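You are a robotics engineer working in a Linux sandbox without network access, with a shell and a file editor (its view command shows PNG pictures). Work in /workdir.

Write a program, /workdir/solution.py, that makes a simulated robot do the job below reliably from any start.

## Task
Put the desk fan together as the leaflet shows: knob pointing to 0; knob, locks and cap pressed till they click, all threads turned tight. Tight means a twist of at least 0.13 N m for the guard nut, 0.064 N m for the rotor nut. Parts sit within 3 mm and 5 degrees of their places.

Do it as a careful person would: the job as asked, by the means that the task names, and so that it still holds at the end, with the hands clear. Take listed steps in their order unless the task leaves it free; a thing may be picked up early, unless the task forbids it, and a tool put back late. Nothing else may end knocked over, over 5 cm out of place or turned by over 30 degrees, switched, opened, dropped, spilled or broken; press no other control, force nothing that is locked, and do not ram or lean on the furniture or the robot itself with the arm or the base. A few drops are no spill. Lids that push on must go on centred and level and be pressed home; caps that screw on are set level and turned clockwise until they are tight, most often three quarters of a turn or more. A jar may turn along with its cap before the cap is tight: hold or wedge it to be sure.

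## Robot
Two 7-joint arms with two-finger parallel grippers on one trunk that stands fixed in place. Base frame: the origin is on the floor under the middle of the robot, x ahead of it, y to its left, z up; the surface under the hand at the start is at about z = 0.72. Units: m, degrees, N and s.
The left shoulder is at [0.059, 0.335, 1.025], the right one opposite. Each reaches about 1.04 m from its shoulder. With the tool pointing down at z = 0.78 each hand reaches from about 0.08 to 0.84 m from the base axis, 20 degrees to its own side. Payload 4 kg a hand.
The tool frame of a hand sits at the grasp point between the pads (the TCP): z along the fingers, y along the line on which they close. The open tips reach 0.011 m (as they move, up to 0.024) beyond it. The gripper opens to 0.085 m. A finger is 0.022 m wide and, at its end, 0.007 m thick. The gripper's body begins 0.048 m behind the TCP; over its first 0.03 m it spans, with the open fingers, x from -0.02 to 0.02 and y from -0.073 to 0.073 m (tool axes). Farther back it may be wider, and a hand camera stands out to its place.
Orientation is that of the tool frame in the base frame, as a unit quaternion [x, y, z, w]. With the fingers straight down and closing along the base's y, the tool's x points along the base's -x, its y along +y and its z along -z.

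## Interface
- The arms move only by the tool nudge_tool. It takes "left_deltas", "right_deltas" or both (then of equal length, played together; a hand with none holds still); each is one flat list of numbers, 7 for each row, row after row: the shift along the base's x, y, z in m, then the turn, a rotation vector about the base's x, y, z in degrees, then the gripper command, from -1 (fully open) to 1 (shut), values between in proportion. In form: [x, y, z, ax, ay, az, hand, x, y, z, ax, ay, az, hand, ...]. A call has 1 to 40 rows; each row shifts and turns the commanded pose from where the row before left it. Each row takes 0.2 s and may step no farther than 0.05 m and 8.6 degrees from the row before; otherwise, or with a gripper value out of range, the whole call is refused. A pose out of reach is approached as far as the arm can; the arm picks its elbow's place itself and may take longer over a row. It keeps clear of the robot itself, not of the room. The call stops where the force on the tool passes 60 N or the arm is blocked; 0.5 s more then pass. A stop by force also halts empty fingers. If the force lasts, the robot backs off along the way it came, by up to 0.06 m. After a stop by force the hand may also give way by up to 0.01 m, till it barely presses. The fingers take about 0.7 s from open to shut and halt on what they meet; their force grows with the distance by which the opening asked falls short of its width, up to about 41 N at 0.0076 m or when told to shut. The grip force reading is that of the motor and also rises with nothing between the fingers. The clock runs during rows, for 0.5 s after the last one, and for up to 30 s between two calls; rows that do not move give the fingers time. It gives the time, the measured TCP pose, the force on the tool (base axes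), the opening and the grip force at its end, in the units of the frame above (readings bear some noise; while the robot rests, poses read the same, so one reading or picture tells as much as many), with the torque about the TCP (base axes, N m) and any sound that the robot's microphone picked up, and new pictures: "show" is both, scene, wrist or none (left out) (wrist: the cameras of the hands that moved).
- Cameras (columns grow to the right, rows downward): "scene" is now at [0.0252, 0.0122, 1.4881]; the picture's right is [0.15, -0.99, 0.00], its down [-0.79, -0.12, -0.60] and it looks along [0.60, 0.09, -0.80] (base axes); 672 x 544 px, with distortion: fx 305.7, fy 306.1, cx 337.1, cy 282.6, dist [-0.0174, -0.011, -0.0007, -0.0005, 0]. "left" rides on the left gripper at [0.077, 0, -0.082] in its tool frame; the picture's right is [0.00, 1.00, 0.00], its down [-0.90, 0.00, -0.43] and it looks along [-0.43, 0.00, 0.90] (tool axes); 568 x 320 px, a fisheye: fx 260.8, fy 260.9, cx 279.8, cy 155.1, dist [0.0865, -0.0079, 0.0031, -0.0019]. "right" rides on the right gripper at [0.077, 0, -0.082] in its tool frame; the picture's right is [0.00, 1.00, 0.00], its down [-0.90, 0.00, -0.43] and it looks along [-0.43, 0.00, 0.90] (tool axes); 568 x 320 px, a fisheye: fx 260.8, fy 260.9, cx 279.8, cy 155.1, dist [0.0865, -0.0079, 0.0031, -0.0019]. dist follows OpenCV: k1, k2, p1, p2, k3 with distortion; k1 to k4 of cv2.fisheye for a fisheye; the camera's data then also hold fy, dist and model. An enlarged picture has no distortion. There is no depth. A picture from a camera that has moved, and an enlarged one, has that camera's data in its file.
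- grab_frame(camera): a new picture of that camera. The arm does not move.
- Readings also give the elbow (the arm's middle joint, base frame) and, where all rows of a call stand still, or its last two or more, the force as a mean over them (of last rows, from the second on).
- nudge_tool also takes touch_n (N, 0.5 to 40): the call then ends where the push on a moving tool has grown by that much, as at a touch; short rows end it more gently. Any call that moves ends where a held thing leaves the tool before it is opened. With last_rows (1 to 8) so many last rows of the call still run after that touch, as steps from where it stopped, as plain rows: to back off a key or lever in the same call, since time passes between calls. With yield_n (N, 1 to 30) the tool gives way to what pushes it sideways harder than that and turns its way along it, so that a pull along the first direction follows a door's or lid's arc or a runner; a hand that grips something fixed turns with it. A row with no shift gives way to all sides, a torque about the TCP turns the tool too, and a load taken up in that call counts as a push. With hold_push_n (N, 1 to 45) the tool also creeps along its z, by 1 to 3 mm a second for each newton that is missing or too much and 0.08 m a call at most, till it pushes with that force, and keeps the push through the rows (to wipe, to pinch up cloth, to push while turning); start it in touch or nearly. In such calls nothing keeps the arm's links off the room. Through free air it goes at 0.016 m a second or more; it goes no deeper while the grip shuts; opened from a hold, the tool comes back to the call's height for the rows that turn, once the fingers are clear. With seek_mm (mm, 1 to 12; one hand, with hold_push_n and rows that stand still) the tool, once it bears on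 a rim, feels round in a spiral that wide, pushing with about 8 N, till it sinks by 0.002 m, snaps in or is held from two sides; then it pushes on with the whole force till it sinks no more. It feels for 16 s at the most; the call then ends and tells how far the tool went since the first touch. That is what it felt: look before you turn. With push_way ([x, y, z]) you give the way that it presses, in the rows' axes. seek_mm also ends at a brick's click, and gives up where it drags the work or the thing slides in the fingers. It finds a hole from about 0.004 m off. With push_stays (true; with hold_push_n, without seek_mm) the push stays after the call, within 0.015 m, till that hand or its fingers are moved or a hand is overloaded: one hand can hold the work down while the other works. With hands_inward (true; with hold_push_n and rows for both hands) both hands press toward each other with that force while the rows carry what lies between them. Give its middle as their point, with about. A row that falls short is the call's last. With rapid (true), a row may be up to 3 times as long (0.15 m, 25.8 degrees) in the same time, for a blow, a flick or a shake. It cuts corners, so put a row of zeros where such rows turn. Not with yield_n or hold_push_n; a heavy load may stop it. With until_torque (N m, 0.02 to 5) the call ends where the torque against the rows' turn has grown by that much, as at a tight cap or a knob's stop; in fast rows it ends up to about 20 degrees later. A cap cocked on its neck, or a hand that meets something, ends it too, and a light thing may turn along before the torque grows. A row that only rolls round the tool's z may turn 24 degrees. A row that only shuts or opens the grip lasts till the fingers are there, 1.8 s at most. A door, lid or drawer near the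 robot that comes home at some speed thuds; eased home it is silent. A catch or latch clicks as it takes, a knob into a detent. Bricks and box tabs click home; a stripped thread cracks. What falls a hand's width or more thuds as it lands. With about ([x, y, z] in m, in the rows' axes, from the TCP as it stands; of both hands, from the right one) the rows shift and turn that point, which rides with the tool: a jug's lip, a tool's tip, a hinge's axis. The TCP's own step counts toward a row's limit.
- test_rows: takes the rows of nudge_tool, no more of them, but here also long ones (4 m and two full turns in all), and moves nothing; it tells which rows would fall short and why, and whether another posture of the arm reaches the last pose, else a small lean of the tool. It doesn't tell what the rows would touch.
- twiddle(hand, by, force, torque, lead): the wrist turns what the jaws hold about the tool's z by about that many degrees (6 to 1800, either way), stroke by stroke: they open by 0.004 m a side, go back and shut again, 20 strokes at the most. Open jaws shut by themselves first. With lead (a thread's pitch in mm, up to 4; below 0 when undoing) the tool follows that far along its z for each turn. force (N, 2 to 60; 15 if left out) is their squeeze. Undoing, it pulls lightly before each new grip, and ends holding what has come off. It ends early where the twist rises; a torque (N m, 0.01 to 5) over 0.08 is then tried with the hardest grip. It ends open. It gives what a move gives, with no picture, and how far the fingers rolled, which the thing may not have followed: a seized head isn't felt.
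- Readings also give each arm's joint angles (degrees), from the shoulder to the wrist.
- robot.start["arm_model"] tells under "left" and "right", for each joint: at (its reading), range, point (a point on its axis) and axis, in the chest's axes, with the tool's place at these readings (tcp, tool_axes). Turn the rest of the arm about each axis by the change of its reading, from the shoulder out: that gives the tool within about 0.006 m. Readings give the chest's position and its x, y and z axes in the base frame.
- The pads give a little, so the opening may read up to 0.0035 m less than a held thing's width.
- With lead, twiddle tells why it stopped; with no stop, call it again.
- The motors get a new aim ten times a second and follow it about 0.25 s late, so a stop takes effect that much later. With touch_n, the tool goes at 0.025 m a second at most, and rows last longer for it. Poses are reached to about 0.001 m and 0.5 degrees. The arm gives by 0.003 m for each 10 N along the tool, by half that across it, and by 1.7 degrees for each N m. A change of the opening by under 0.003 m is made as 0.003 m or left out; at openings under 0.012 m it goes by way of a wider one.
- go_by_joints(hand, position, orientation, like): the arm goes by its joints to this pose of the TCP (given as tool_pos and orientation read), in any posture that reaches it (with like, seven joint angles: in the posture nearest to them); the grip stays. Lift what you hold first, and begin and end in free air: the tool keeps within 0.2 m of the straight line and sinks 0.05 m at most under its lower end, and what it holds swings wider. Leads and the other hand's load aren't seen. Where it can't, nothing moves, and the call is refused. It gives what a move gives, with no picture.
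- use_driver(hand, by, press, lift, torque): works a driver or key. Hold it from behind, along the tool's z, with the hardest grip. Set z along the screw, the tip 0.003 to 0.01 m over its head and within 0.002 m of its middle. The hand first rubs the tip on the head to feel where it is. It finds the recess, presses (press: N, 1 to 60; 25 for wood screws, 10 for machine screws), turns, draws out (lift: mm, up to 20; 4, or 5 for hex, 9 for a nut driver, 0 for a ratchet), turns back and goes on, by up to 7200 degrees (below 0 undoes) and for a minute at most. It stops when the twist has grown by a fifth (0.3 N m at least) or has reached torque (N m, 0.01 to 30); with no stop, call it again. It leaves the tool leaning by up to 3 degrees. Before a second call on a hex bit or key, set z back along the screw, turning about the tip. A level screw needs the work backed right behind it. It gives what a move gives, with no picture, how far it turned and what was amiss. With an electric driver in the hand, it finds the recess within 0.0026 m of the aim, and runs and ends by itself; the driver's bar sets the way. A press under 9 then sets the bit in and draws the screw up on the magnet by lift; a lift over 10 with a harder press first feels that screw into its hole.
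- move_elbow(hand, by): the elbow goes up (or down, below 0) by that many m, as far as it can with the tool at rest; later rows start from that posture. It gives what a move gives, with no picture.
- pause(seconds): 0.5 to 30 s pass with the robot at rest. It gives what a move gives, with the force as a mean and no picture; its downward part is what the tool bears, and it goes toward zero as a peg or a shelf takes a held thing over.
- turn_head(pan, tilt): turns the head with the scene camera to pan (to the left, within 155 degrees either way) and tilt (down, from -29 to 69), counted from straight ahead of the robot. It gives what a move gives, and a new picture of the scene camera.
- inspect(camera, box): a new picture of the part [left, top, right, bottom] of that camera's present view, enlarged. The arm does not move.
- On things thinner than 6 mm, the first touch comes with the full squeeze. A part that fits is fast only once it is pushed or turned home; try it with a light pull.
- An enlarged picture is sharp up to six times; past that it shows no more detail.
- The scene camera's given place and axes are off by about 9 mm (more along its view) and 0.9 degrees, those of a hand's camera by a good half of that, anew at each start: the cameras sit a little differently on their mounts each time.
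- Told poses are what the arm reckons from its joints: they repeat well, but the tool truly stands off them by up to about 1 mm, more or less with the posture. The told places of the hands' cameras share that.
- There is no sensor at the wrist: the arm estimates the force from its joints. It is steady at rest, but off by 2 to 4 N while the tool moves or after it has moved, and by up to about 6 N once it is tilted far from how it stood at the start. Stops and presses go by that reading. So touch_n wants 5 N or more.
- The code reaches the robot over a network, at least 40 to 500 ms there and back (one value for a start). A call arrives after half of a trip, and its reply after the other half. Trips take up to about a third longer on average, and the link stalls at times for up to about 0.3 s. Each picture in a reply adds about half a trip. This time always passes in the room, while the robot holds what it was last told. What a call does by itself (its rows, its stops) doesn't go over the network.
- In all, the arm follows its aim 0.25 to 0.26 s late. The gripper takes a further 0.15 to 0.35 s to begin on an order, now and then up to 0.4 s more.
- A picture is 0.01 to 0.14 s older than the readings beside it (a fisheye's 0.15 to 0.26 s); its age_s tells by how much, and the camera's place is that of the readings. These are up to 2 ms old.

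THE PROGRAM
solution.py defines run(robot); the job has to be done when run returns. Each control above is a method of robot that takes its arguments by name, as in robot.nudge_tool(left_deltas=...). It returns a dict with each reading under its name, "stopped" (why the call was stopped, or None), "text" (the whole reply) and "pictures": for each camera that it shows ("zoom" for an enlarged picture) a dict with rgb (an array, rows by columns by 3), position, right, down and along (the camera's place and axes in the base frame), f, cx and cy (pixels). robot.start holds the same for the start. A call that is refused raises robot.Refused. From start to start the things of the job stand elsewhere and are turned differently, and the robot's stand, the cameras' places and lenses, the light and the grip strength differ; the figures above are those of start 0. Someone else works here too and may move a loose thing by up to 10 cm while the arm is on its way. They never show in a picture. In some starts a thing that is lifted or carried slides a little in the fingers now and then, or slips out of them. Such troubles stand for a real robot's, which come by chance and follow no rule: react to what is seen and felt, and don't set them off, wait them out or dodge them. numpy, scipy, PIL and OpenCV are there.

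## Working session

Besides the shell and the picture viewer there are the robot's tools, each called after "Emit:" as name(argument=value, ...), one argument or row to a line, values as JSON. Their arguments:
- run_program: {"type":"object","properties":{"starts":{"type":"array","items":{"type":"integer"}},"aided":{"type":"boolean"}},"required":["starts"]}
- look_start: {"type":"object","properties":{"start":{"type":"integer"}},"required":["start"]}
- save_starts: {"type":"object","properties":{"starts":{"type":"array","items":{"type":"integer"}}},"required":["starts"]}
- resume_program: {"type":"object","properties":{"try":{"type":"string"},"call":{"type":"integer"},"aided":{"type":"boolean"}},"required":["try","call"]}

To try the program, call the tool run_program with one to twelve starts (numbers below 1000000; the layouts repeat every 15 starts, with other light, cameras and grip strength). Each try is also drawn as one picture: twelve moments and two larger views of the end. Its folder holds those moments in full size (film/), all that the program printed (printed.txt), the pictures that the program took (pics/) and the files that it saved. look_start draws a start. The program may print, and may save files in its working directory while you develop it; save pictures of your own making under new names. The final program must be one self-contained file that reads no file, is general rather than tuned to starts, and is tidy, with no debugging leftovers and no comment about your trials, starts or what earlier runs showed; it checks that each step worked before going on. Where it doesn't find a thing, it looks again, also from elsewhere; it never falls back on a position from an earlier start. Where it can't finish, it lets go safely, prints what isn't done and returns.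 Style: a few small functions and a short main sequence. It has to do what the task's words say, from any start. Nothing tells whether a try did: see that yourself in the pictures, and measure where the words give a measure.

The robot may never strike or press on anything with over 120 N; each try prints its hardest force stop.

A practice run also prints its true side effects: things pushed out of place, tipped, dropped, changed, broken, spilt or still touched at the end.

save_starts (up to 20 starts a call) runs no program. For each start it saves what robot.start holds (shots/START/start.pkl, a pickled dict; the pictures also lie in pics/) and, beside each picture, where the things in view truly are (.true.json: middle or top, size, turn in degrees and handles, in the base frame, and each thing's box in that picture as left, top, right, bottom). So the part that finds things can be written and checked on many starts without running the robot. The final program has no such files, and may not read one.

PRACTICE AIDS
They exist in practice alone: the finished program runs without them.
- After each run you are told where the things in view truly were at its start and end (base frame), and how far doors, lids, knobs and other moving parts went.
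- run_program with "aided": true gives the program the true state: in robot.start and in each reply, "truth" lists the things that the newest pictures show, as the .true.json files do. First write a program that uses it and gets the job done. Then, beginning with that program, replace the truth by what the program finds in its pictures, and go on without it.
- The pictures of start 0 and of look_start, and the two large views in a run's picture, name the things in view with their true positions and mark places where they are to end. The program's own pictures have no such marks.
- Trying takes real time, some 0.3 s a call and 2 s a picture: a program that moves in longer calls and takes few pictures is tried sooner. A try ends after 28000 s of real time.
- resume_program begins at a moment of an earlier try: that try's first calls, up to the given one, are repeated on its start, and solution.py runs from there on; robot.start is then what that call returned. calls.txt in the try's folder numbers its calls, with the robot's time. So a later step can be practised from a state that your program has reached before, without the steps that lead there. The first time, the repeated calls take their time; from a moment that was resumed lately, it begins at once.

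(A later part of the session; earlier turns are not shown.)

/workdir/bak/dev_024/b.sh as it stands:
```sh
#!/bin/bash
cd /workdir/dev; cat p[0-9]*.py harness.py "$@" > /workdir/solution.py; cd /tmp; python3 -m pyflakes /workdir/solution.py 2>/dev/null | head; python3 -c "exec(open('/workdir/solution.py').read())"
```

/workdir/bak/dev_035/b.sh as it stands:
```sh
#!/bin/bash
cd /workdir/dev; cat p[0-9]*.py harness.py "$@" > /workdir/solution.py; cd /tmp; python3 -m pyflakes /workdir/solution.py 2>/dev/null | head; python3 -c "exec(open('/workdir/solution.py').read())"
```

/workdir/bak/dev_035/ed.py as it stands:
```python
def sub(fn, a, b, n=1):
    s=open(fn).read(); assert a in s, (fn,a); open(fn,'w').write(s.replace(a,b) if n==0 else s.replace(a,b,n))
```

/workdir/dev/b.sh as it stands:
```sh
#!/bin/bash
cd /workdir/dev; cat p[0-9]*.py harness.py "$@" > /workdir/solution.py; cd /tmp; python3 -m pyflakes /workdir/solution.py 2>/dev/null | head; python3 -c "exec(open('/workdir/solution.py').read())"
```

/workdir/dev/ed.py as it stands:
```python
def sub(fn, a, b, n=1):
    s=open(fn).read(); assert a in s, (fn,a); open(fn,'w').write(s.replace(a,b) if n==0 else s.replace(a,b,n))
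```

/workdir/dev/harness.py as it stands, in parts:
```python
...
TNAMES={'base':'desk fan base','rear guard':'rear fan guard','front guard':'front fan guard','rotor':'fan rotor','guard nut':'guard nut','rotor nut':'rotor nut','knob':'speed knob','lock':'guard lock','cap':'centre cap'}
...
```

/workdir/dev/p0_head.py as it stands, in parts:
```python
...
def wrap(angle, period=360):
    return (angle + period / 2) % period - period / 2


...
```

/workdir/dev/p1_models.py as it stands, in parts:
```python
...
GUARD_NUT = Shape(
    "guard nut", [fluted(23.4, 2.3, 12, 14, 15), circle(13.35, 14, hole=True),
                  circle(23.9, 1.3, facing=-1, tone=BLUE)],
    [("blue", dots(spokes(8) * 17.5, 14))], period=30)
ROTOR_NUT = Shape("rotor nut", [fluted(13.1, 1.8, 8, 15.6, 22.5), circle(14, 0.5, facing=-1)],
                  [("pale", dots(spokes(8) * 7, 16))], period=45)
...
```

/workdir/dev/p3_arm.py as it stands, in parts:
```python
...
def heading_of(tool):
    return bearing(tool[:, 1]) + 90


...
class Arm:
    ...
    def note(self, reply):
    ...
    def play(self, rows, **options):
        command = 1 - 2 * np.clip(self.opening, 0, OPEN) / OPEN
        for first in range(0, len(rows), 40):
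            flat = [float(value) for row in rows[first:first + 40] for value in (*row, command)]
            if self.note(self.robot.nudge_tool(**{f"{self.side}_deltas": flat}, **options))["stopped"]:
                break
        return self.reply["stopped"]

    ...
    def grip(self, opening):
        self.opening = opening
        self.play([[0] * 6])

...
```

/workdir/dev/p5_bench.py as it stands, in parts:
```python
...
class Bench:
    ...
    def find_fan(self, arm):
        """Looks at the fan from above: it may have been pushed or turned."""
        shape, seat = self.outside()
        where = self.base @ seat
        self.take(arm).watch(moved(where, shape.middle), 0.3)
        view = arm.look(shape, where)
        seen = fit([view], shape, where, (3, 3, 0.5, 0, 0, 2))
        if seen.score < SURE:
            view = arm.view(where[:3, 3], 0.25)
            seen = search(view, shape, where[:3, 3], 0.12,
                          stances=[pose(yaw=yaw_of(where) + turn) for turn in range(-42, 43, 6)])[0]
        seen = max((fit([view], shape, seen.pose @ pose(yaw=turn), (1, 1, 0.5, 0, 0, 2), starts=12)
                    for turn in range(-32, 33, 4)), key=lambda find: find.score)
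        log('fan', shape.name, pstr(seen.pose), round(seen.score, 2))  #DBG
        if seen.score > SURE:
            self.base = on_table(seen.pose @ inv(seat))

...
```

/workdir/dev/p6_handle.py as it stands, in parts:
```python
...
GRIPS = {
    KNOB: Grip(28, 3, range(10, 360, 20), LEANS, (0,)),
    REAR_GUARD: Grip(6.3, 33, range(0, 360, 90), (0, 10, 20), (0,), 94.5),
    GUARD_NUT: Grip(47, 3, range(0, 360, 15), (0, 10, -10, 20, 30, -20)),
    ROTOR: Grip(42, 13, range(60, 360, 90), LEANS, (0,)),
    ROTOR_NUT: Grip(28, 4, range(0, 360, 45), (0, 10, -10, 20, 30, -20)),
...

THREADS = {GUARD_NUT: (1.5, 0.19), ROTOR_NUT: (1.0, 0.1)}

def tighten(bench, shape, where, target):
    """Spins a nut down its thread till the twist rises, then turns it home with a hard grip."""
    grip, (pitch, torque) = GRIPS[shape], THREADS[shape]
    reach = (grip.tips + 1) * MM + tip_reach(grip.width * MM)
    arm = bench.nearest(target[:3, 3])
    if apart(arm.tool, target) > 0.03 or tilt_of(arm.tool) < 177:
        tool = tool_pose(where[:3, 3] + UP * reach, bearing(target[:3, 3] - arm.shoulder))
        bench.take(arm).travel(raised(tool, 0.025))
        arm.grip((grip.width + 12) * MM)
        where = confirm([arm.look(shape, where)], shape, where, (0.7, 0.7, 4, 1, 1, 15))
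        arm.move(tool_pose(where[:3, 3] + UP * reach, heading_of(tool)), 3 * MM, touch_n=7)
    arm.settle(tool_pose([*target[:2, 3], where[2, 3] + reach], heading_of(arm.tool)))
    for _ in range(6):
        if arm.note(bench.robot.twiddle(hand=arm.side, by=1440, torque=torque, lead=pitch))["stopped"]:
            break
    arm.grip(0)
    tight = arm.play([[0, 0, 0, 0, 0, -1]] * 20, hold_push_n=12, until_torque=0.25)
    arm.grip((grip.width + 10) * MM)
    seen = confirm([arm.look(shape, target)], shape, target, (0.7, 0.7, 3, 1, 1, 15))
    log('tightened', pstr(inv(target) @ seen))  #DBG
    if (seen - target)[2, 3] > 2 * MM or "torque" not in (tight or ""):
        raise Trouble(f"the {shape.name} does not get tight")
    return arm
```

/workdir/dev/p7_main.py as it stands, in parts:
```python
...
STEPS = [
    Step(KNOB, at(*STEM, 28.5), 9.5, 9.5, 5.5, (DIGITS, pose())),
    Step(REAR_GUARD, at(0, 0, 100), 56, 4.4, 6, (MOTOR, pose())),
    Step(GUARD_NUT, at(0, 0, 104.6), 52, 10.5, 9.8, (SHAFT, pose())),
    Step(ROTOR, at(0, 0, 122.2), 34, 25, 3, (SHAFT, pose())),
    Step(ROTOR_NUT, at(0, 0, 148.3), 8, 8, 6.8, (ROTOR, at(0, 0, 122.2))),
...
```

```bash
cd /workdir/dev; python3 - <<'EOF'
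from ed import sub
sub('p6_handle.py', "THREADS = {GUARD_NUT: (1.5, 0.19), ROTOR_NUT: (1.0, 0.1)}", "PITCHES = {GUARD_NUT: 1.5, ROTOR_NUT: 1.0}")
sub('p6_handle.py', "grip, (pitch, torque) = GRIPS[shape], THREADS[shape]", "grip, pitch = GRIPS[shape], PITCHES[shape]")
sub('p6_handle.py', "torque=torque, lead", "torque=0.1, lead")
sub('p7_main.py', "THREADS", "PITCHES")
sub('p5_bench.py', "range(-32, 33, 4)", "range(-44, 45, 4)")
EOF
cat > /tmp/o.py <<'EOF'
STEPS[3:] = []
EOF
./b.sh /tmp/o.py; grep -h -E "until_torque" ../runs/03[67]*/log.txt | sed -E 's/.*T=(\[[^]]*\]) w=([0-9.]+).*(row [0-9]+).*/\1 \2 \3/' | tr '\n' ';'
```

```text
[-0.19,0.69,0.02] 46.4 row 2;[-0.02,0.12,-0.07] 27.2 row 3;[0.84,0.41,-0.09] 46.4 row 3;[0.29,0.09,-0.1] 27.3 row 6;[0.09,-0.06,-0.48] 46.4 row 3;[0.01,-0.19,0.0] 27.2 row 6;[0.42,0.6,0.09] 46.4 row 3;[0.7,-0.7,-0.28] 46.4 row 3;[0.16,-0.06,-0.02] 27.1 row 7;[-0.29,-0.43,0.13] 46.4 row 2;[-0.12,-0.17,-0.01] 27.2 row 14;[-0.33,-0.48,0.06] 46.4 row 5;[-0.21,0.18,0.06] 26.8 row 7;[-0.26,0.05,0.23] 46.4 row 7;[-0.16,0.01,0.14] 27.2 row 3;[-0.13,-0.02,-0.69] 46.5 row 8;[-0.27,-0.16,-0.14] 27.3 row 7;[-0.51,-0.04,-0.32] 46.5 row 6;[-0.14,-0.03,-0.02] 27.1 row 7;[-0.6,-0.45,-0.39] 46.4 row 3;[-0.05,-0.06,0.05] 27.2 row 8;[-0.53,-0.53,-0.28] 46.5 row 4;[0.2,0.04,0.0] 27.1 row 8;
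```

Emit:
resume_program(
  try="037_start118",
  call=144,
  aided=true,
)

```text
start 118: the program ran to its end; ended at 520 s after 41 calls; force stops 0; side effects: none; picture: runs/038_start118/film.png
truly, at the start (base frame, m): desk fan base middle [0.604, 0.079, 0.798], turned 0.0 degrees; rear fan guard middle [0.484, 0.372, 0.753], turned -91.0 degrees; fan rotor middle [0.683, 0.402, 0.737], turned -46.0 degrees; front fan guard middle [0.502, -0.17, 0.748], turned -90.0 degrees; speed knob middle [0.734, -0.106, 0.732], turned -130.0 degrees; guard nut middle [0.635, 0.28, 0.731], turned -91.0 degrees; rotor nut middle [0.71, 0.278, 0.732], turned -91.0 degrees; guard lock middle [0.677, -0.105, 0.731], turned 80.0 degrees; guard lock middle [0.674, -0.14, 0.731], turned 52.0 degrees; guard lock middle [0.65, -0.197, 0.731], turned -90.0 degrees; guard lock middle [0.638, -0.267, 0.731], turned -4.0 degrees; centre cap middle [0.707, -0.266, 0.73], turned -96.0 degrees; guard draining tray middle [0.59, -0.17, 0.726], turned -90.0 degrees; rotor draining tray middle [0.572, 0.37, 0.726], turned -91.0 degrees
truly, at the end (base frame, m): desk fan base middle [0.602, 0.079, 0.798], turned -1.0 degrees; rear fan guard middle [0.603, 0.119, 0.849], turned -90.0 degrees; fan rotor middle [0.683, 0.402, 0.737], turned -46.0 degrees; front fan guard middle [0.502, -0.17, 0.748], turned -90.0 degrees; speed knob middle [0.602, -0.003, 0.757], turned 0.0 degrees; guard nut middle [0.603, 0.119, 0.832], turned 174.0 degrees; rotor nut middle [0.71, 0.278, 0.732], turned -91.0 degrees; guard lock middle [0.677, -0.105, 0.731], turned 80.0 degrees; guard lock middle [0.674, -0.14, 0.731], turned 52.0 degrees; guard lock middle [0.65, -0.197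, 0.731], turned -90.0 degrees; guard lock middle [0.638, -0.267, 0.731], turned -4.0 degrees; centre cap middle [0.707, -0.266, 0.73], turned -96.0 degrees; cabinet top panel middle [0.484, -0.715, 0.74], turned -94.0 degrees; rotor draining tray middle [0.572, 0.37, 0.726], turned -91.0 degrees; right pink door pivot pin middle [0.658, 0.799, 0.866], slid to -0.0 (shut 0.0, open 0.008)
truly, parts that move: right pink door pivot pin slides from 0 (shut) to 8 (open) mm: -0 at the start, -0 to -0 on the way, -0 at the end; left pink door pivot pin slides from 0 (shut) to 8 (open) mm: -0 at the start, -0 to -0 on the way, -0 at the end; right orange cabinet door turns from 0 (shut) to 150 (open) degrees: 0 at the start, 0 to 0 on the way, 0 at the end
The fan is put together.
```

```bash
cd /workdir/dev; cat > e_tq.py <<'EOF'
STEPS[5:] = []
_tighten = tighten
def tighten(bench, shape, where, target):
    arm = _tighten(bench, shape, where, target)
    def yaw():
        bench.robot.grab_frame(camera=arm.side)
        return [t['yaw'] for t in bench.robot.truth if t['name'] in (TNAMES[shape.name], 'desk fan base')]
    y0 = yaw(); arm.grip(0); h0 = heading_of(arm.tool); res = []
    arm.play([[0] * 6] * 3, hold_push_n=12, push_stays=True)
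    for k in range(15):
        if k: arm.play([[0, 0, 0, 0, 0, -0.6], [0] * 6], hold_push_n=12, push_stays=True)
        r = arm.note(bench.robot.pause(seconds=1))
        res.append(f"{wrap(h0 - heading_of(arm.tool)):.1f}:{r[arm.side + '_wrist_torque'][2]:.2f}" + (str(yaw()) if k % 2 == 0 else ''))
    arm.grip(arm.width + 0.01)
    print(shape.name, y0, *res)
    return arm
EOF
./b.sh e_tq.py
```

```text
(no output)
```

Emit:
resume_program(
  try="037_start118",
  call=144,
  aided=true,
)

```text
start 118: the program ran to its end; ended at 875 s after 187 calls; force stops 0; side effects: none; picture: runs/039_start118/film.png
truly, at the start (base frame, m): desk fan base middle [0.604, 0.079, 0.798], turned 0.0 degrees; rear fan guard middle [0.484, 0.372, 0.753], turned -91.0 degrees; fan rotor middle [0.683, 0.402, 0.737], turned -46.0 degrees; front fan guard middle [0.502, -0.17, 0.748], turned -90.0 degrees; speed knob middle [0.734, -0.106, 0.732], turned -130.0 degrees; guard nut middle [0.635, 0.28, 0.731], turned -91.0 degrees; rotor nut middle [0.71, 0.278, 0.732], turned -91.0 degrees; guard lock middle [0.677, -0.105, 0.731], turned 80.0 degrees; guard lock middle [0.674, -0.14, 0.731], turned 52.0 degrees; guard lock middle [0.65, -0.197, 0.731], turned -90.0 degrees; guard lock middle [0.638, -0.267, 0.731], turned -4.0 degrees; centre cap middle [0.707, -0.266, 0.73], turned -96.0 degrees; guard draining tray middle [0.59, -0.17, 0.726], turned -90.0 degrees; rotor draining tray middle [0.572, 0.37, 0.726], turned -91.0 degrees
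truly, at the end (base frame, m): desk fan base middle [0.602, 0.08, 0.798], turned -3.0 degrees; rear fan guard middle [0.604, 0.12, 0.849], turned -93.0 degrees; fan rotor middle [0.604, 0.12, 0.855], turned -93.0 degrees; front fan guard middle [0.502, -0.17, 0.748], turned -90.0 degrees; speed knob middle [0.598, -0.002, 0.757], turned -2.0 degrees; guard nut middle [0.604, 0.12, 0.832], turned 166.0 degrees; rotor nut middle [0.604, 0.12, 0.876], turned -63.0 degrees; guard lock middle [0.677, -0.105, 0.731], turned 80.0 degrees; guard lock middle [0.674, -0.14, 0.731], turned 52.0 degrees; guard lock middle [0.65, -0.197, 0.731], turned -90.0 degrees; guard lock middle [0.638, -0.267, 0.731], turned -4.0 degrees; centre cap middle [0.707, -0.266, 0.73], turned -96.0 degrees; cabinet top panel middle [0.484, -0.715, 0.74], turned -94.0 degrees; rotor draining tray middle [0.572, 0.37, 0.726], turned -91.0 degrees; right pink door pivot pin middle [0.658, 0.799, 0.866], slid to -0.0 (shut 0.0, open 0.008)
truly, parts that move: right pink door pivot pin slides from 0 (shut) to 8 (open) mm: -0 at the start, -0 to -0 on the way, -0 at the end
guard nut [0.0, 173.0] -0.0:-0.02[0.0, 174.0] 0.4:0.23 0.5:0.11[0.0, 173.0] 1.1:0.31 1.7:0.21[0.0, 173.0] 2.3:0.37 2.8:0.43[0.0, 172.0] 3.4:0.38 4.3:0.46[-1.0, 171.0] 4.7:0.43 5.2:0.49[-1.0, 170.0] 5.7:0.69 6.5:0.18[-1.0, 169.0] 7.0:0.55 7.6:0.68[-2.0, 167.0]
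rotor nut [-3.0, -62.0] -0.3:0.01[-3.0, -62.0] -0.1:0.14 0.4:0.21[-3.0, -63.0] 0.9:0.36 1.4:0.44[-3.0, -63.0] 2.1:0.28 2.7:0.27[-3.0, -63.0] 3.3:0.30 4.0:0.28[-3.0, -63.0] 4.3:0.42 5.0:0.43[-3.0, -63.0] 5.8:0.43 6.2:0.33[-3.0, -63.0] 7.1:0.39 7.5:0.30[-3.0, -63.0]
The fan is put together.
```

```bash
cd /workdir/dev; python3 - <<'EOF'
from ed import sub
sub('p6_handle.py', "PITCHES = {GUARD_NUT: 1.5, ROTOR_NUT: 1.0}", "THREADS = {GUARD_NUT: (1.5, 0.35), ROTOR_NUT: (1.0, 0.23)}")
sub('p6_handle.py', "grip, pitch = GRIPS[shape], PITCHES[shape]", "grip, (pitch, torque) = GRIPS[shape], THREADS[shape]")
sub('p6_handle.py', "hold_push_n=12, until_torque=0.25", "hold_push_n=16, until_torque=torque")
sub('p6_handle.py', '''"""Spins a nut down its thread till the twist rises, then turns it home with a hard grip."""''',
'''"""Spins a nut down its thread till the twist rises, then turns it well past the twist asked.

    For that last turn the hand presses the fan down, so that it does not turn along.
    """''')
sub('p7_main.py', "PITCHES", "THREADS")
EOF
./b.sh
```

```text
(no output)
```

Emit:
run_program(
  starts=[200,201,202,203,204,205,206,207],
)

```text
start 200: the program ran to its end; ended at 896 s after 308 calls; force stops 0; side effects: none; picture: runs/040_start200/film.png
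truly, at the start (base frame, m): desk fan base middle [0.585, 0.096, 0.798], turned -32.0 degrees; rear fan guard middle [0.552, 0.37, 0.753], turned -90.0 degrees; fan rotor middle [0.75, 0.405, 0.737], turned -45.0 degrees; front fan guard middle [0.552, -0.17, 0.748], turned -90.0 degrees; speed knob middle [0.771, -0.071, 0.732], turned -45.0 degrees; guard nut middle [0.705, 0.282, 0.731], turned -90.0 degrees; rotor nut middle [0.78, 0.282, 0.732], turned -90.0 degrees; guard lock middle [0.673, -0.093, 0.731], turned -166.0 degrees; guard lock middle [0.756, -0.3, 0.727], turned -129.0 degrees; guard lock middle [0.615, -0.304, 0.727], turned 111.0 degrees; guard lock middle [0.718, -0.133, 0.731], turned -70.0 degrees; centre cap middle [0.796, -0.242, 0.73], turned 153.0 degrees; guard draining tray middle [0.64, -0.17, 0.726], turned -90.0 degrees; rotor draining tray middle [0.64, 0.37, 0.726], turned -90.0 degrees
truly, at the end (base frame, m): desk fan base middle [0.584, 0.097, 0.798], turned -32.0 degrees; rear fan guard middle [0.606, 0.131, 0.849], turned -122.0 degrees; fan rotor middle [0.606, 0.131, 0.855], turned -122.0 degrees; front fan guard middle [0.556, 0.006, 0.828], turned -46.0 degrees; speed knob middle [0.541, 0.028, 0.757], turned -32.0 degrees; guard nut middle [0.606, 0.131, 0.832], turned 173.0 degrees; rotor nut middle [0.606, 0.131, 0.876], turned -62.0 degrees; guard lock middle [0.673, -0.093, 0.731], turned -166.0 degrees; guard lock middle [0.756, -0.3, 0.727], turned -129.0 degrees; guard lock middle [0.615, -0.304, 0.727], turned 111.0 degrees; guard lock middle [0.718, -0.133, 0.731], turned -70.0 degrees; centre cap middle [0.796, -0.242, 0.73], turned 153.0 degrees; cabinet top panel middle [0.534, -0.715, 0.74], turned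 -94.0 degrees; rotor draining tray middle [0.64, 0.37, 0.726], turned -90.0 degrees
truly, parts that move: left pink door pivot pin slides from 0 (shut) to 8 (open) mm: -0 at the start, -0 to -0 on the way, -0 at the end; right orange cabinet door turns from 0 (shut) to 150 (open) degrees: 0 at the start, 0 to 0 on the way, 0 at the end; right pink door pivot pin slides from 0 (shut) to 8 (open) mm: -0 at the start, -0 to -0 on the way, -0 at the end; left teal door pivot pin slides from 0 (shut) to 8 (open) mm: -0 at the start, -0 to -0 on the way, -0 at the end
Trying again: the part slipped out of the fingers.
Giving up: the front guard is nowhere to be seen. Not done: front guard, lock, lock, lock, lock, cap

start 201: the program ran to its end; ended at 1371 s after 486 calls; force stops 0; side effects: none; picture: runs/040_start201/film.png
truly, at the start (base frame, m): desk fan base middle [0.564, 0.043, 0.798], turned -77.0 degrees; rear fan guard middle [0.498, 0.299, 0.753], turned -86.0 degrees; fan rotor middle [0.693, 0.349, 0.737], turned -41.0 degrees; front fan guard middle [0.494, -0.229, 0.748], turned -89.0 degrees; speed knob middle [0.728, -0.155, 0.732], turned 0.0 degrees; guard nut middle [0.658, 0.223, 0.731], turned -86.0 degrees; rotor nut middle [0.732, 0.229, 0.732], turned -86.0 degrees; guard lock middle [0.626, -0.232, 0.731], turned 68.0 degrees; guard lock middle [0.635, -0.272, 0.731], turned -20.0 degrees; guard lock middle [0.674, -0.202, 0.731], turned 163.0 degrees; guard lock middle [0.644, -0.306, 0.731], turned -89.0 degrees; centre cap middle [0.74, -0.256, 0.73], turned -121.0 degrees; guard draining tray middle [0.582, -0.227, 0.726], turned -89.0 degrees; rotor draining tray middle [0.586, 0.305, 0.726], turned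 -86.0 degrees
truly, at the end (base frame, m): desk fan base middle [0.564, 0.043, 0.798], turned -77.0 degrees; rear fan guard middle [0.603, 0.052, 0.849], turned -77.0 degrees; fan rotor middle [0.603, 0.053, 0.855], turned -77.0 degrees; front fan guard middle [0.603, 0.052, 0.888], turned -77.0 degrees; speed knob middle [0.484, 0.025, 0.757], turned -77.0 degrees; guard nut middle [0.603, 0.053, 0.832], turned 157.0 degrees; rotor nut middle [0.603, 0.053, 0.876], turned -17.0 degrees; guard lock middle [0.66, 0.143, 0.877], turned 7.0 degrees; guard lock middle [0.546, -0.038, 0.877], turned 37.0 degrees; guard lock middle [0.694, -0.005, 0.877], turned 163.0 degrees; guard lock middle [0.512, 0.109, 0.877], turned -121.0 degrees; centre cap middle [0.603, 0.052, 0.913], turned -93.0 degrees; cabinet top panel middle [0.484, -0.765, 0.74], turned -94.0 degrees; right pink door pivot pin middle [0.658, 0.749, 0.866], slid to -0.0 (shut 0.0, open 0.008); right pink door handle screw middle [0.691, 0.733, 0.884], turned to 0.0 degrees (shut 0.0, open 720.0); rotor draining tray middle [0.586, 0.305, 0.726], turned -86.0 degrees
truly, parts that move: right pink door pivot pin slides from 0 (shut) to 8 (open) mm: -0 at the start, -0 to -0 on the way, -0 at the end; right pink door handle screw turns from 0 (shut) to 720 (open) degrees: 0 at the start, 0 to 0 on the way, 0 at the end; right orange cabinet door turns from 0 (shut) to 150 (open) degrees: 0 at the start, 0 to 0 on the way, 0 at the end
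The fan is put together.

start 202: the program ran to its end; ended at 1243 s after 504 calls; force stops 0; side effects: none; picture: runs/040_start202/film.png
truly, at the start (base frame, m): desk fan base middle [0.61, 0.042, 0.798], turned 178.0 degrees; rear fan guard middle [0.541, 0.307, 0.753], turned -90.0 degrees; fan rotor middle [0.739, 0.343, 0.737], turned -45.0 degrees; front fan guard middle [0.578, -0.217, 0.748], turned 2.0 degrees; speed knob middle [0.776, -0.155, 0.732], turned -116.0 degrees; guard nut middle [0.694, 0.22, 0.731], turned -90.0 degrees; rotor nut middle [0.769, 0.22, 0.732], turned -90.0 degrees; guard lock middle [0.7, -0.139, 0.731], turned -90.0 degrees; guard lock middle [0.727, -0.205, 0.731], turned 66.0 degrees; guard lock middle [0.717, -0.351, 0.727], turned -55.0 degrees; guard lock middle [0.7, -0.301, 0.731], turned -90.0 degrees; centre cap middle [0.784, -0.294, 0.73], turned -156.0 degrees; rotor draining tray middle [0.629, 0.308, 0.726], turned -90.0 degrees; guard draining tray middle [0.64, -0.22, 0.726], turned -90.0 degrees
truly, at the end (base frame, m): desk fan base middle [0.611, 0.042, 0.798], turned 177.0 degrees; rear fan guard middle [0.609, 0.002, 0.849], turned -93.0 degrees; fan rotor middle [0.609, 0.002, 0.855], turned -93.0 degrees; front fan guard middle [0.609, 0.002, 0.888], turned -3.0 degrees; speed knob middle [0.616, 0.124, 0.757], turned 177.0 degrees; guard nut middle [0.609, 0.002, 0.832], turned -60.0 degrees; rotor nut middle [0.609, 0.002, 0.876], turned -79.0 degrees; guard lock middle [0.681, -0.078, 0.877], turned -153.0 degrees; guard lock middle [0.538, 0.081, 0.877], turned 3.0 degrees; guard lock middle [0.53, -0.07, 0.877], turned -119.0 degrees; guard lock middle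 [0.689, 0.073, 0.877], turned -49.0 degrees; centre cap middle [0.609, 0.002, 0.913], turned -151.0 degrees; cabinet top panel middle [0.534, -0.765, 0.74], turned -94.0 degrees; rotor draining tray middle [0.629, 0.308, 0.726], turned -90.0 degrees; right pink door pivot pin middle [0.708, 0.749, 0.866], slid to -0.0 (shut 0.0, open 0.008)
truly, parts that move: right pink door pivot pin slides from 0 (shut) to 8 (open) mm: -0 at the start, -0 to -0 on the way, -0 at the end; right orange door handle screw turns from 0 (shut) to 720 (open) degrees: 0 at the start, 0 to 0 on the way, 0 at the end; right orange cabinet door turns from 0 (shut) to 150 (open) degrees: 0 at the start, 0 to 0 on the way, 0 at the end
Trying again: the part slipped out of the fingers.
The fan is put together.

start 203: the program ran to its end; ended at 1257 s after 544 calls; force stops 0; side effects: none; picture: runs/040_start203/film.png
truly, at the start (base frame, m): desk fan base middle [0.546, -0.06, 0.798], turned -10.0 degrees; rear fan guard middle [0.503, 0.202, 0.753], turned -87.0 degrees; fan rotor middle [0.698, 0.248, 0.737], turned -42.0 degrees; front fan guard middle [0.502, -0.32, 0.748], turned -90.0 degrees; speed knob middle [0.736, -0.294, 0.732], turned -35.0 degrees; guard nut middle [0.66, 0.123, 0.731], turned -87.0 degrees; rotor nut middle [0.735, 0.127, 0.732], turned -87.0 degrees; guard lock middle [0.625, -0.453, 0.727], turned -113.0 degrees; guard lock middle [0.692, -0.246, 0.731], turned 41.0 degrees; guard lock middle [0.621, -0.314, 0.731], turned -87.0 degrees; guard lock middle [0.626, -0.366, 0.731], turned -46.0 degrees; centre cap middle [0.761, -0.382, 0.73], turned -54.0 degrees; guard draining tray middle [0.59, -0.32, 0.726], turned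 -90.0 degrees; rotor draining tray middle [0.59, 0.207, 0.726], turned -87.0 degrees; screwdriver middle [0.83, -0.518, 0.731], turned 84.0 degrees
truly, at the end (base frame, m): desk fan base middle [0.545, -0.059, 0.798], turned -9.0 degrees; rear fan guard middle [0.552, -0.02, 0.849], turned -99.0 degrees; fan rotor middle [0.552, -0.02, 0.855], turned -99.0 degrees; front fan guard middle [0.551, -0.02, 0.888], turned -99.0 degrees; speed knob middle [0.532, -0.14, 0.757], turned -10.0 degrees; guard nut middle [0.551, -0.02, 0.832], turned -76.0 degrees; rotor nut middle [0.551, -0.02, 0.876], turned -84.0 degrees; guard lock middle [0.639, 0.042, 0.877], turned 171.0 degrees; guard lock middle [0.465, -0.082, 0.877], turned 50.0 degrees; guard lock middle [0.614, -0.107, 0.877], turned -141.0 degrees; guard lock middle [0.489, 0.067, 0.877], turned -72.0 degrees; centre cap middle [0.551, -0.02, 0.913], turned -19.0 degrees; right pink door pivot pin middle [0.658, 0.65, 0.866], slid to -0.0 (shut 0.0, open 0.008); guard draining tray middle [0.59, -0.32, 0.726], turned -90.0 degrees
truly, parts that move: right pink door pivot pin slides from 0 (shut) to 8 (open) mm: -0 at the start, -0 to -0 on the way, -0 at the end; left pink door pivot pin slides from 0 (shut) to 8 (open) mm: -0 at the start, -0 to -0 on the way, -0 at the end
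Trying again: the part slipped out of the fingers.
Trying again: the lock does not sit well in the fingers.
The fan is put together.

start 204: the program ran to its end; ended at 1379 s after 549 calls; force stops 0; side effects: none; picture: runs/040_start204/film.png
truly, at the start (base frame, m): desk fan base middle [0.562, 0.027, 0.798], turned -102.0 degrees; rear fan guard middle [0.43, 0.267, 0.753], turned -89.0 degrees; fan rotor middle [0.627, 0.306, 0.737], turned -44.0 degrees; front fan guard middle [0.457, -0.264, 0.748], turned -93.0 degrees; speed knob middle [0.682, -0.232, 0.732], turned -93.0 degrees; guard nut middle [0.584, 0.182, 0.731], turned -89.0 degrees; rotor nut middle [0.659, 0.184, 0.732], turned -89.0 degrees; guard lock middle [0.609, -0.192, 0.731], turned -93.0 degrees; guard lock middle [0.583, -0.269, 0.731], turned -81.0 degrees; guard lock middle [0.661, -0.268, 0.731], turned 65.0 degrees; guard lock middle [0.586, -0.222, 0.731], turned -170.0 degrees; centre cap middle [0.706, -0.358, 0.73], turned -144.0 degrees; guard draining tray middle [0.545, -0.269, 0.726], turned -93.0 degrees; rotor draining tray middle [0.518, 0.269, 0.726], turned -89.0 degrees; desk fan leaflet middle [0.866, -0.189, 0.853], turned -91.0 degrees
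truly, at the end (base frame, m): desk fan base middle [0.563, 0.029, 0.798], turned -102.0 degrees; rear fan guard middle [0.602, 0.02, 0.849], turned -102.0 degrees; fan rotor middle [0.602, 0.021, 0.855], turned -101.0 degrees; front fan guard middle [0.602, 0.021, 0.888], turned -102.0 degrees; speed knob middle [0.482, 0.046, 0.757], turned -103.0 degrees; guard nut middle [0.602, 0.021, 0.832], turned -123.0 degrees; rotor nut middle [0.602, 0.021, 0.876], turned -116.0 degrees; guard lock middle [0.66, -0.069, 0.877], turned -123.0 degrees; guard lock middle [0.512, -0.038, 0.877], turned -47.0 degrees; guard lock middle [0.691, 0.079, 0.877], turned 103.0 degrees; guard lock middle [0.543, 0.11, 0.877], turned -168.0 degrees; centre cap middle [0.602, 0.021, 0.913], turned -81.0 degrees; right pink door pivot pin middle [0.608, 0.699, 0.866], slid to -0.0 (shut 0.0, open 0.008); rotor draining tray middle [0.517, 0.271, 0.726], turned -88.0 degrees; guard draining tray middle [0.545, -0.269, 0.726], turned -93.0 degrees; cabinet top panel middle [0.434, -0.815, 0.74], turned -94.0 degrees
truly, parts that move: right pink door pivot pin slides from 0 (shut) to 8 (open) mm: -0 at the start, -0 to -0 on the way, -0 at the end; left teal door pivot pin slides from 0 (shut) to 8 (open) mm: -0 at the start, -0 to -0 on the way, -0 at the end; left orange cabinet door turns from 0 (shut) to 150 (open) degrees: 0 at the start, 0 to 0 on the way, 0 at the end
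Trying again: the lock does not click.
The fan is put together.

start 205: the program ran to its end; ended at 1210 s after 514 calls; force stops 0; side effects: none; picture: runs/040_start205/film.png
truly, at the start (base frame, m): desk fan base middle [0.607, -0.009, 0.798], turned 94.0 degrees; rear fan guard middle [0.552, 0.22, 0.753], turned -90.0 degrees; fan rotor middle [0.75, 0.255, 0.737], turned -45.0 degrees; front fan guard middle [0.562, -0.322, 0.748], turned -92.0 degrees; speed knob middle [0.785, -0.316, 0.732], turned -119.0 degrees; guard nut middle [0.705, 0.132, 0.731], turned -90.0 degrees; rotor nut middle [0.78, 0.132, 0.732], turned -90.0 degrees; guard lock middle [0.691, -0.268, 0.731], turned 169.0 degrees; guard lock middle [0.723, -0.316, 0.731], turned 123.0 degrees; guard lock middle [0.731, -0.245, 0.731], turned -96.0 degrees; guard lock middle [0.695, -0.426, 0.731], turned -122.0 degrees; centre cap middle [0.788, -0.413, 0.73], turned 51.0 degrees; guard draining tray middle [0.65, -0.325, 0.726], turned -92.0 degrees; rotor draining tray middle [0.64, 0.22, 0.726], turned -90.0 degrees
truly, at the end (base frame, m): desk fan base middle [0.605, -0.009, 0.798], turned 95.0 degrees; rear fan guard middle [0.566, -0.012, 0.849], turned -85.0 degrees; fan rotor middle [0.565, -0.012, 0.855], turned -85.0 degrees; front fan guard middle [0.566, -0.012, 0.888], turned -85.0 degrees; speed knob middle [0.687, -0.003, 0.757], turned 93.0 degrees; guard nut middle [0.566, -0.012, 0.832], turned -60.0 degrees; rotor nut middle [0.566, -0.012, 0.876], turned -71.0 degrees; guard lock middle [0.635, 0.069, 0.877], turned -142.0 degrees; guard lock middle [0.647, -0.082, 0.877], turned 81.0 degrees; guard lock middle [0.484, 0.057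, 0.877], turned -152.0 degrees; guard lock middle [0.496, -0.094, 0.877], turned 2.0 degrees; centre cap middle [0.566, -0.012, 0.913], turned 130.0 degrees
truly, parts that move: right orange cabinet door turns from 0 (shut) to 150 (open) degrees: 0 at the start, 0 to 0 on the way, 0 at the end
Trying again: the knob does not sit right.
The fan is put together.

start 206: the program ran to its end; ended at 1176 s after 497 calls; force stops 0; side effects: none; picture: runs/040_start206/film.png
truly, at the start (base frame, m): desk fan base middle [0.486, 0.006, 0.798], turned -136.0 degrees; rear fan guard middle [0.502, 0.27, 0.753], turned -90.0 degrees; fan rotor middle [0.7, 0.305, 0.737], turned -45.0 degrees; front fan guard middle [0.502, -0.27, 0.748], turned -90.0 degrees; speed knob middle [0.724, -0.186, 0.732], turned -72.0 degrees; guard nut middle [0.655, 0.182, 0.731], turned -90.0 degrees; rotor nut middle [0.73, 0.182, 0.732], turned -90.0 degrees; guard lock middle [0.581, -0.405, 0.727], turned -100.0 degrees; guard lock middle [0.67, -0.251, 0.731], turned 56.0 degrees; guard lock middle [0.66, -0.378, 0.731], turned 95.0 degrees; guard lock middle [0.65, -0.351, 0.731], turned -90.0 degrees; centre cap middle [0.725, -0.31, 0.73], turned -90.0 degrees; guard draining tray middle [0.59, -0.27, 0.726], turned -90.0 degrees; rotor draining tray middle [0.59, 0.27, 0.726], turned -90.0 degrees
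truly, at the end (base frame, m): desk fan base middle [0.485, 0.006, 0.798], turned -137.0 degrees; rear fan guard middle [0.513, -0.023, 0.849], turned -136.0 degrees; fan rotor middle [0.513, -0.023, 0.855], turned -136.0 degrees; front fan guard middle [0.513, -0.023, 0.888], turned -46.0 degrees; speed knob middle [0.429, 0.066, 0.757], turned -139.0 degrees; guard nut middle [0.513, -0.023, 0.832], turned -52.0 degrees; rotor nut middle [0.513, -0.023, 0.876], turned -76.0 degrees; guard lock middle [0.619, -0.025, 0.877], turned -12.0 degrees; guard lock middle [0.515, 0.084, 0.877], turned 147.0 degrees; guard lock middle [0.51, -0.13, 0.877], turned -118.0 degrees; guard lock middle [0.406, -0.02, 0.877], turned -62.0 degrees; centre cap middle [0.513, -0.023, 0.913], turned -61.0 degrees; right pink door pivot pin middle [0.658, 0.699, 0.866], slid to -0.0 (shut 0.0, open 0.008); guard draining tray middle [0.59, -0.27, 0.726], turned -90.0 degrees; rotor draining tray middle [0.59, 0.27, 0.726], turned -90.0 degrees; cabinet top panel middle [0.484, -0.815, 0.74], turned -94.0 degrees
truly, parts that move: right pink door pivot pin slides from 0 (shut) to 8 (open) mm: -0 at the start, -0 to -0 on the way, -0 at the end
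The fan is put together.

start 207: the program ran to its end; ended at 1100 s after 469 calls; force stops 0; side effects: none; picture: runs/040_start207/film.png
truly, at the start (base frame, m): desk fan base middle [0.591, 0.096, 0.798], turned 113.0 degrees; rear fan guard middle [0.53, 0.375, 0.753], turned -91.0 degrees; fan rotor middle [0.729, 0.408, 0.737], turned -46.0 degrees; front fan guard middle [0.552, -0.17, 0.748], turned -90.0 degrees; speed knob middle [0.693, -0.078, 0.732], turned 127.0 degrees; guard nut middle [0.683, 0.285, 0.731], turned -91.0 degrees; rotor nut middle [0.758, 0.284, 0.732], turned -91.0 degrees; guard lock middle [0.737, -0.088, 0.731], turned -148.0 degrees; guard lock middle [0.737, -0.135, 0.731], turned 133.0 degrees; guard lock middle [0.759, -0.168, 0.731], turned -84.0 degrees; guard lock middle [0.724, -0.275, 0.731], turned -67.0 degrees; centre cap middle [0.731, -0.214, 0.73], turned 170.0 degrees; guard draining tray middle [0.64, -0.17, 0.726], turned -90.0 degrees; rotor draining tray middle [0.618, 0.374, 0.726], turned -91.0 degrees; screwdriver middle [0.88, -0.368, 0.731], turned 84.0 degrees
truly, at the end (base frame, m): desk fan base middle [0.59, 0.096, 0.798], turned 113.0 degrees; rear fan guard middle [0.553, 0.081, 0.849], turned -157.0 degrees; fan rotor middle [0.553, 0.081, 0.855], turned -66.0 degrees; front fan guard middle [0.553, 0.081, 0.888], turned -67.0 degrees; speed knob middle [0.666, 0.128, 0.757], turned 113.0 degrees; guard nut middle [0.553, 0.08, 0.832], turned -46.0 degrees; rotor nut middle [0.553, 0.08, 0.876], turned -81.0 degrees; guard lock middle [0.593, 0.18, 0.877], turned -110.0 degrees; guard lock middle [0.652, 0.04, 0.877], turned 96.0 degrees; guard lock middle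 [0.454, 0.121, 0.877], turned -105.0 degrees; guard lock middle [0.513, -0.018, 0.877], turned 46.0 degrees; centre cap middle [0.553, 0.081, 0.913], turned -167.0 degrees; cabinet top panel middle [0.534, -0.715, 0.74], turned -94.0 degrees; rotor draining tray middle [0.618, 0.374, 0.726], turned -91.0 degrees
truly, parts that move: left pink door pivot pin slides from 0 (shut) to 8 (open) mm: -0 at the start, -0 to -0 on the way, -0 at the end; right orange door handle screw turns from 0 (shut) to 720 (open) degrees: 0 at the start, 0 to 0 on the way, 0 at the end
The fan is put together.
```

```bash
cd /workdir/dev; ls; wc -l p*.py; cat b.sh; cat harness.py
```

```text
b.sh
calL0.npy
calL1.npy
calR0.npy
calR1.npy
crop.py
dbg.py
e1.py
e10.py
e11.py
e12.py
e2.py
e3.py
e4.py
e5.py
e6.py
e7.py
e8.py
e9.py
e_drop.py
e_flip.py
e_flip2.py
e_lean.py
e_roll.py
e_tq.py
ed.py
fl.sh
glare.py
harness.py
lay.py
ld.py
lg.sh
lib0.py
mk.sh
mont.py
off.py
p0_head.py
p1_models.py
p2_vision.py
p2b_search.py
p3_arm.py
p4_calib.py
p5_bench.py
p6_handle.py
p6b_fallen.py
p7_main.py
sc.py
sm.sh
tu.sh
   91 p0_head.py
  182 p1_models.py
  145 p2_vision.py
   80 p2b_search.py
  197 p3_arm.py
   44 p4_calib.py
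  183 p5_bench.py
  289 p6_handle.py
  201 p6b_fallen.py
  113 p7_main.py
 1525 total
#!/bin/bash
cd /workdir/dev; cat p[0-9]*.py harness.py "$@" > /workdir/solution.py; cd /tmp; python3 -m pyflakes /workdir/solution.py 2>/dev/null | head; python3 -c "exec(open('/workdir/solution.py').read())"


# ================================================================ development only
import pickle, os, sys, time
np.set_printoptions(precision=4, suppress=True, linewidth=200)
LOGF = open('log.txt', 'w')
def log(*a):
    print(*a, file=LOGF); LOGF.flush()
def pstr(T):
    return f"({T[0,3]*1000:.1f},{T[1,3]*1000:.1f},{T[2,3]*1000:.1f}) yaw {yaw_of(T):.1f} tilt ({np.degrees(T[0,2]):.1f},{np.degrees(T[1,2]):.1f})"
class Spy:
    def __init__(s, robot, n=0):
        s.r, s.n, s.start, s.Refused, s.truth = robot, n, robot.start, robot.Refused, robot.start.get('truth')
        s.t = robot.start.get('t', 0)
    def __getattr__(s, name):
        f = getattr(s.r, name)
        def call(**k):
            s.n += 1
            r = f(**k)
            s.t = r.get('t', s.t)
            if r.get('truth') is not None and r.get('pictures'): s.truth = r['truth']
            if name not in ('inspect', 'grab_frame'):
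                side = k.get('hand') or ('left' if 'left_deltas' in k else 'right')
                opts = {a: b for a, b in k.items() if not a.endswith('deltas')}
                extra = [l for l in r['text'].split('\n') if not l.startswith(('left_', 'right_', 't:', 'chest', 'head')) and 'joints allow' not in l and 'stops so far' not in l]
                if side + '_tool_pos' in r:
                    R = Rotation.from_quat(r[side + '_orientation']).as_matrix()
                    log(f"  #{s.n} {s.t:.0f}s {name[:5]} {side[0]} {opts or ''} p={np.round(np.array(r[side+'_tool_pos'])*1000,1).tolist()} h={wrap(bearing(R[:,1])+90):.1f} F={r[side+'_force']} T={r[side+'_wrist_torque']} w={r[side+'_grip_width']*1000:.1f} g={r[side+'_grasp_force']} q={np.round(r[side+'_joint angles']).astype(int).tolist()}".replace(', ', ','), *[e[:300] for e in extra])
                else: log(f"  #{s.n} {name}", r['text'][:400])
            return r
        return call
def truth(robot, name):
    robot.grab_frame(camera='scene')
    return [t for t in robot.truth if t['name'] == name]
def truth_pose(t):
    T = pose([*t['centre'][:2], t['foot_top_z'][0]], t['yaw'])
    return T @ pose((0, .04, 0)) if t['name'] == 'desk fan base' else T
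def keep(view, name, **more):
    cv2.imwrite(name + '.png', view.rgb[..., ::-1])
    hand = None
    hand = None
    pickle.dump(dict(told=view.told, camera=view.camera, f=view.focal, centre=view.centre, hand=hand, **more), open(name + '.pkl', 'wb'))
def overlay(view, shape, where, name=None, text='', im=None, colour=(0, 0, 255)):
    if im is None: im = np.ascontiguousarray(view.rgb[..., ::-1]).copy()
    pts, _, _ = visible_edges(view, shape, where)
    for u in view.project(pts):
        cv2.circle(im, (int(round(u[0]*8)), int(round(u[1]*8))), 8, colour, -1, cv2.LINE_AA, 3)
    cv2.putText(im, text, (4, im.shape[0]-8), 0, 0.45, (0, 255, 0), 1)
    if name: cv2.imwrite(name, im)
    return im
SEQ = [0]
_fit, _search = fit, search
QUIET = [0]
def fit(views, shape, guess, spread, about=None, starts=120):
    f = _fit(views, shape, guess, spread, about, starts)
    if not QUIET[0] and starts == 120 and SPY:
        SEQ[0] += 1
        n = f'f{SPY[0].n:04d}_{SEQ[0]%100:02d}_{shape.name.replace(" ", "")}'
        d = inv(guess) @ f.pose
        log(f'fit {n} {f.score:.2f} {pstr(f.pose)} moved {np.round((f.pose-guess)[:3,3]*1000,1).tolist()} {yaw_of(d):.1f}')
        cv2.imwrite(n + '.jpg', overlay(views[-1], shape, f.pose, text=f'{f.score:.2f}'))
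    return f
SPY = []
PLANS = {}
_view = Arm.view
def _v(s, point, radius, held=False):
    v = _view(s, point, radius, held)
    if SPY:
        h = (s.tool, s.width)
        pickle.dump(dict(told=v.told, camera=v.camera, f=v.focal, centre=v.centre, hand=h), open(f'v{SPY[0].n:04d}.pkl', 'wb')); cv2.imwrite(f'v{SPY[0].n:04d}.png', v.rgb[..., ::-1])
    return v
Arm.view = _v
SHAPES = {k: v for k, v in list(globals().items()) if isinstance(v, Shape)}
SHAPES.update({'D' + d.name: d for d in FALLEN.values()})
def save_state(b, tag):
    nm = lambda sh: [k for k, v in SHAPES.items() if v is sh][0]
    d = {k: v for k, v in b.__dict__.items() if k not in ('robot', 'arms', 'loose', 'mounted')}
    d['loose'] = [(nm(t.shape), t.pose) for t in b.loose]; d['mounted'] = [(nm(s), T) for s, T in b.mounted]
    d['arms'] = [{k: v for k, v in a.__dict__.items() if k not in ('robot', 'reply', 'load')} for a in b.arms]; d['n'] = b.robot.n
    pickle.dump(d, open(f'state_{tag}.pkl', 'wb')); log(f'=== {tag} call {b.robot.n} t={b.robot.t:.0f}')
def load_state(robot, fn):
    d = pickle.load(open(fn, 'rb')); b = Bench.__new__(Bench); spy = Spy(robot, d.pop('n')); SPY.append(spy)
    arms = []
    for x in d['arms']:
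        a = Arm.__new__(Arm); a.__dict__.update(x); a.robot = spy; a.load = a.spill = None; a.note(robot.start); arms.append(a)
    b.doubts = []; b.misses = []; b.__dict__.update(d); SPY[:] = [spy]; b.robot, b.arms = spy, arms
    b.loose = [Thing(SHAPES[k], T) for k, T in d['loose']]; b.mounted = [(SHAPES[k], T) for k, T in d['mounted']]
    return b
def tr(b, arm, shape, where):
    v = arm.look(shape, where) if arm else None
    if b.robot.truth: log('TRUE', *[(t['name'][-9:], t['centre'][:2], t['foot_top_z'][0], t['yaw'], t.get('tilt')) for t in b.robot.truth if t['name'] == 'desk fan base' or t['name'] == TNAMES[shape.name] and np.linalg.norm(t['centre'][:2] - where[:2, 3]) < 0.05])
    return v
TNAMES={'base':'desk fan base','rear guard':'rear fan guard','front guard':'front fan guard','rotor':'fan rotor','guard nut':'guard nut','rotor nut':'rotor nut','knob':'speed knob','lock':'guard lock','cap':'centre cap'}
def resume(robot):
    """the saved state whose hand poses are those of robot.start"""
    import glob
    best = None
    for fn in sorted(glob.glob('/workdir/runs/*/state_*.pkl')):
        d = pickle.load(open(fn, 'rb'))
        e = sum(abs(a['tool'][:3, 3] - robot.start[a['side'] + '_tool_pos']).sum() for a in d['arms'])
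        tag = os.path.basename(fn)[6:-4]
        ts = [float(l.split('t=')[1]) for l in open(os.path.dirname(fn) + '/log.txt') if l.startswith(f'=== {tag} ')]
        e += abs(ts[-1] - robot.start['t']) / 1000 if ts else 1
        if best is None or e <= best[0]: best = e, fn
    log('resumed', best)
    return load_state(robot, best[1])
```

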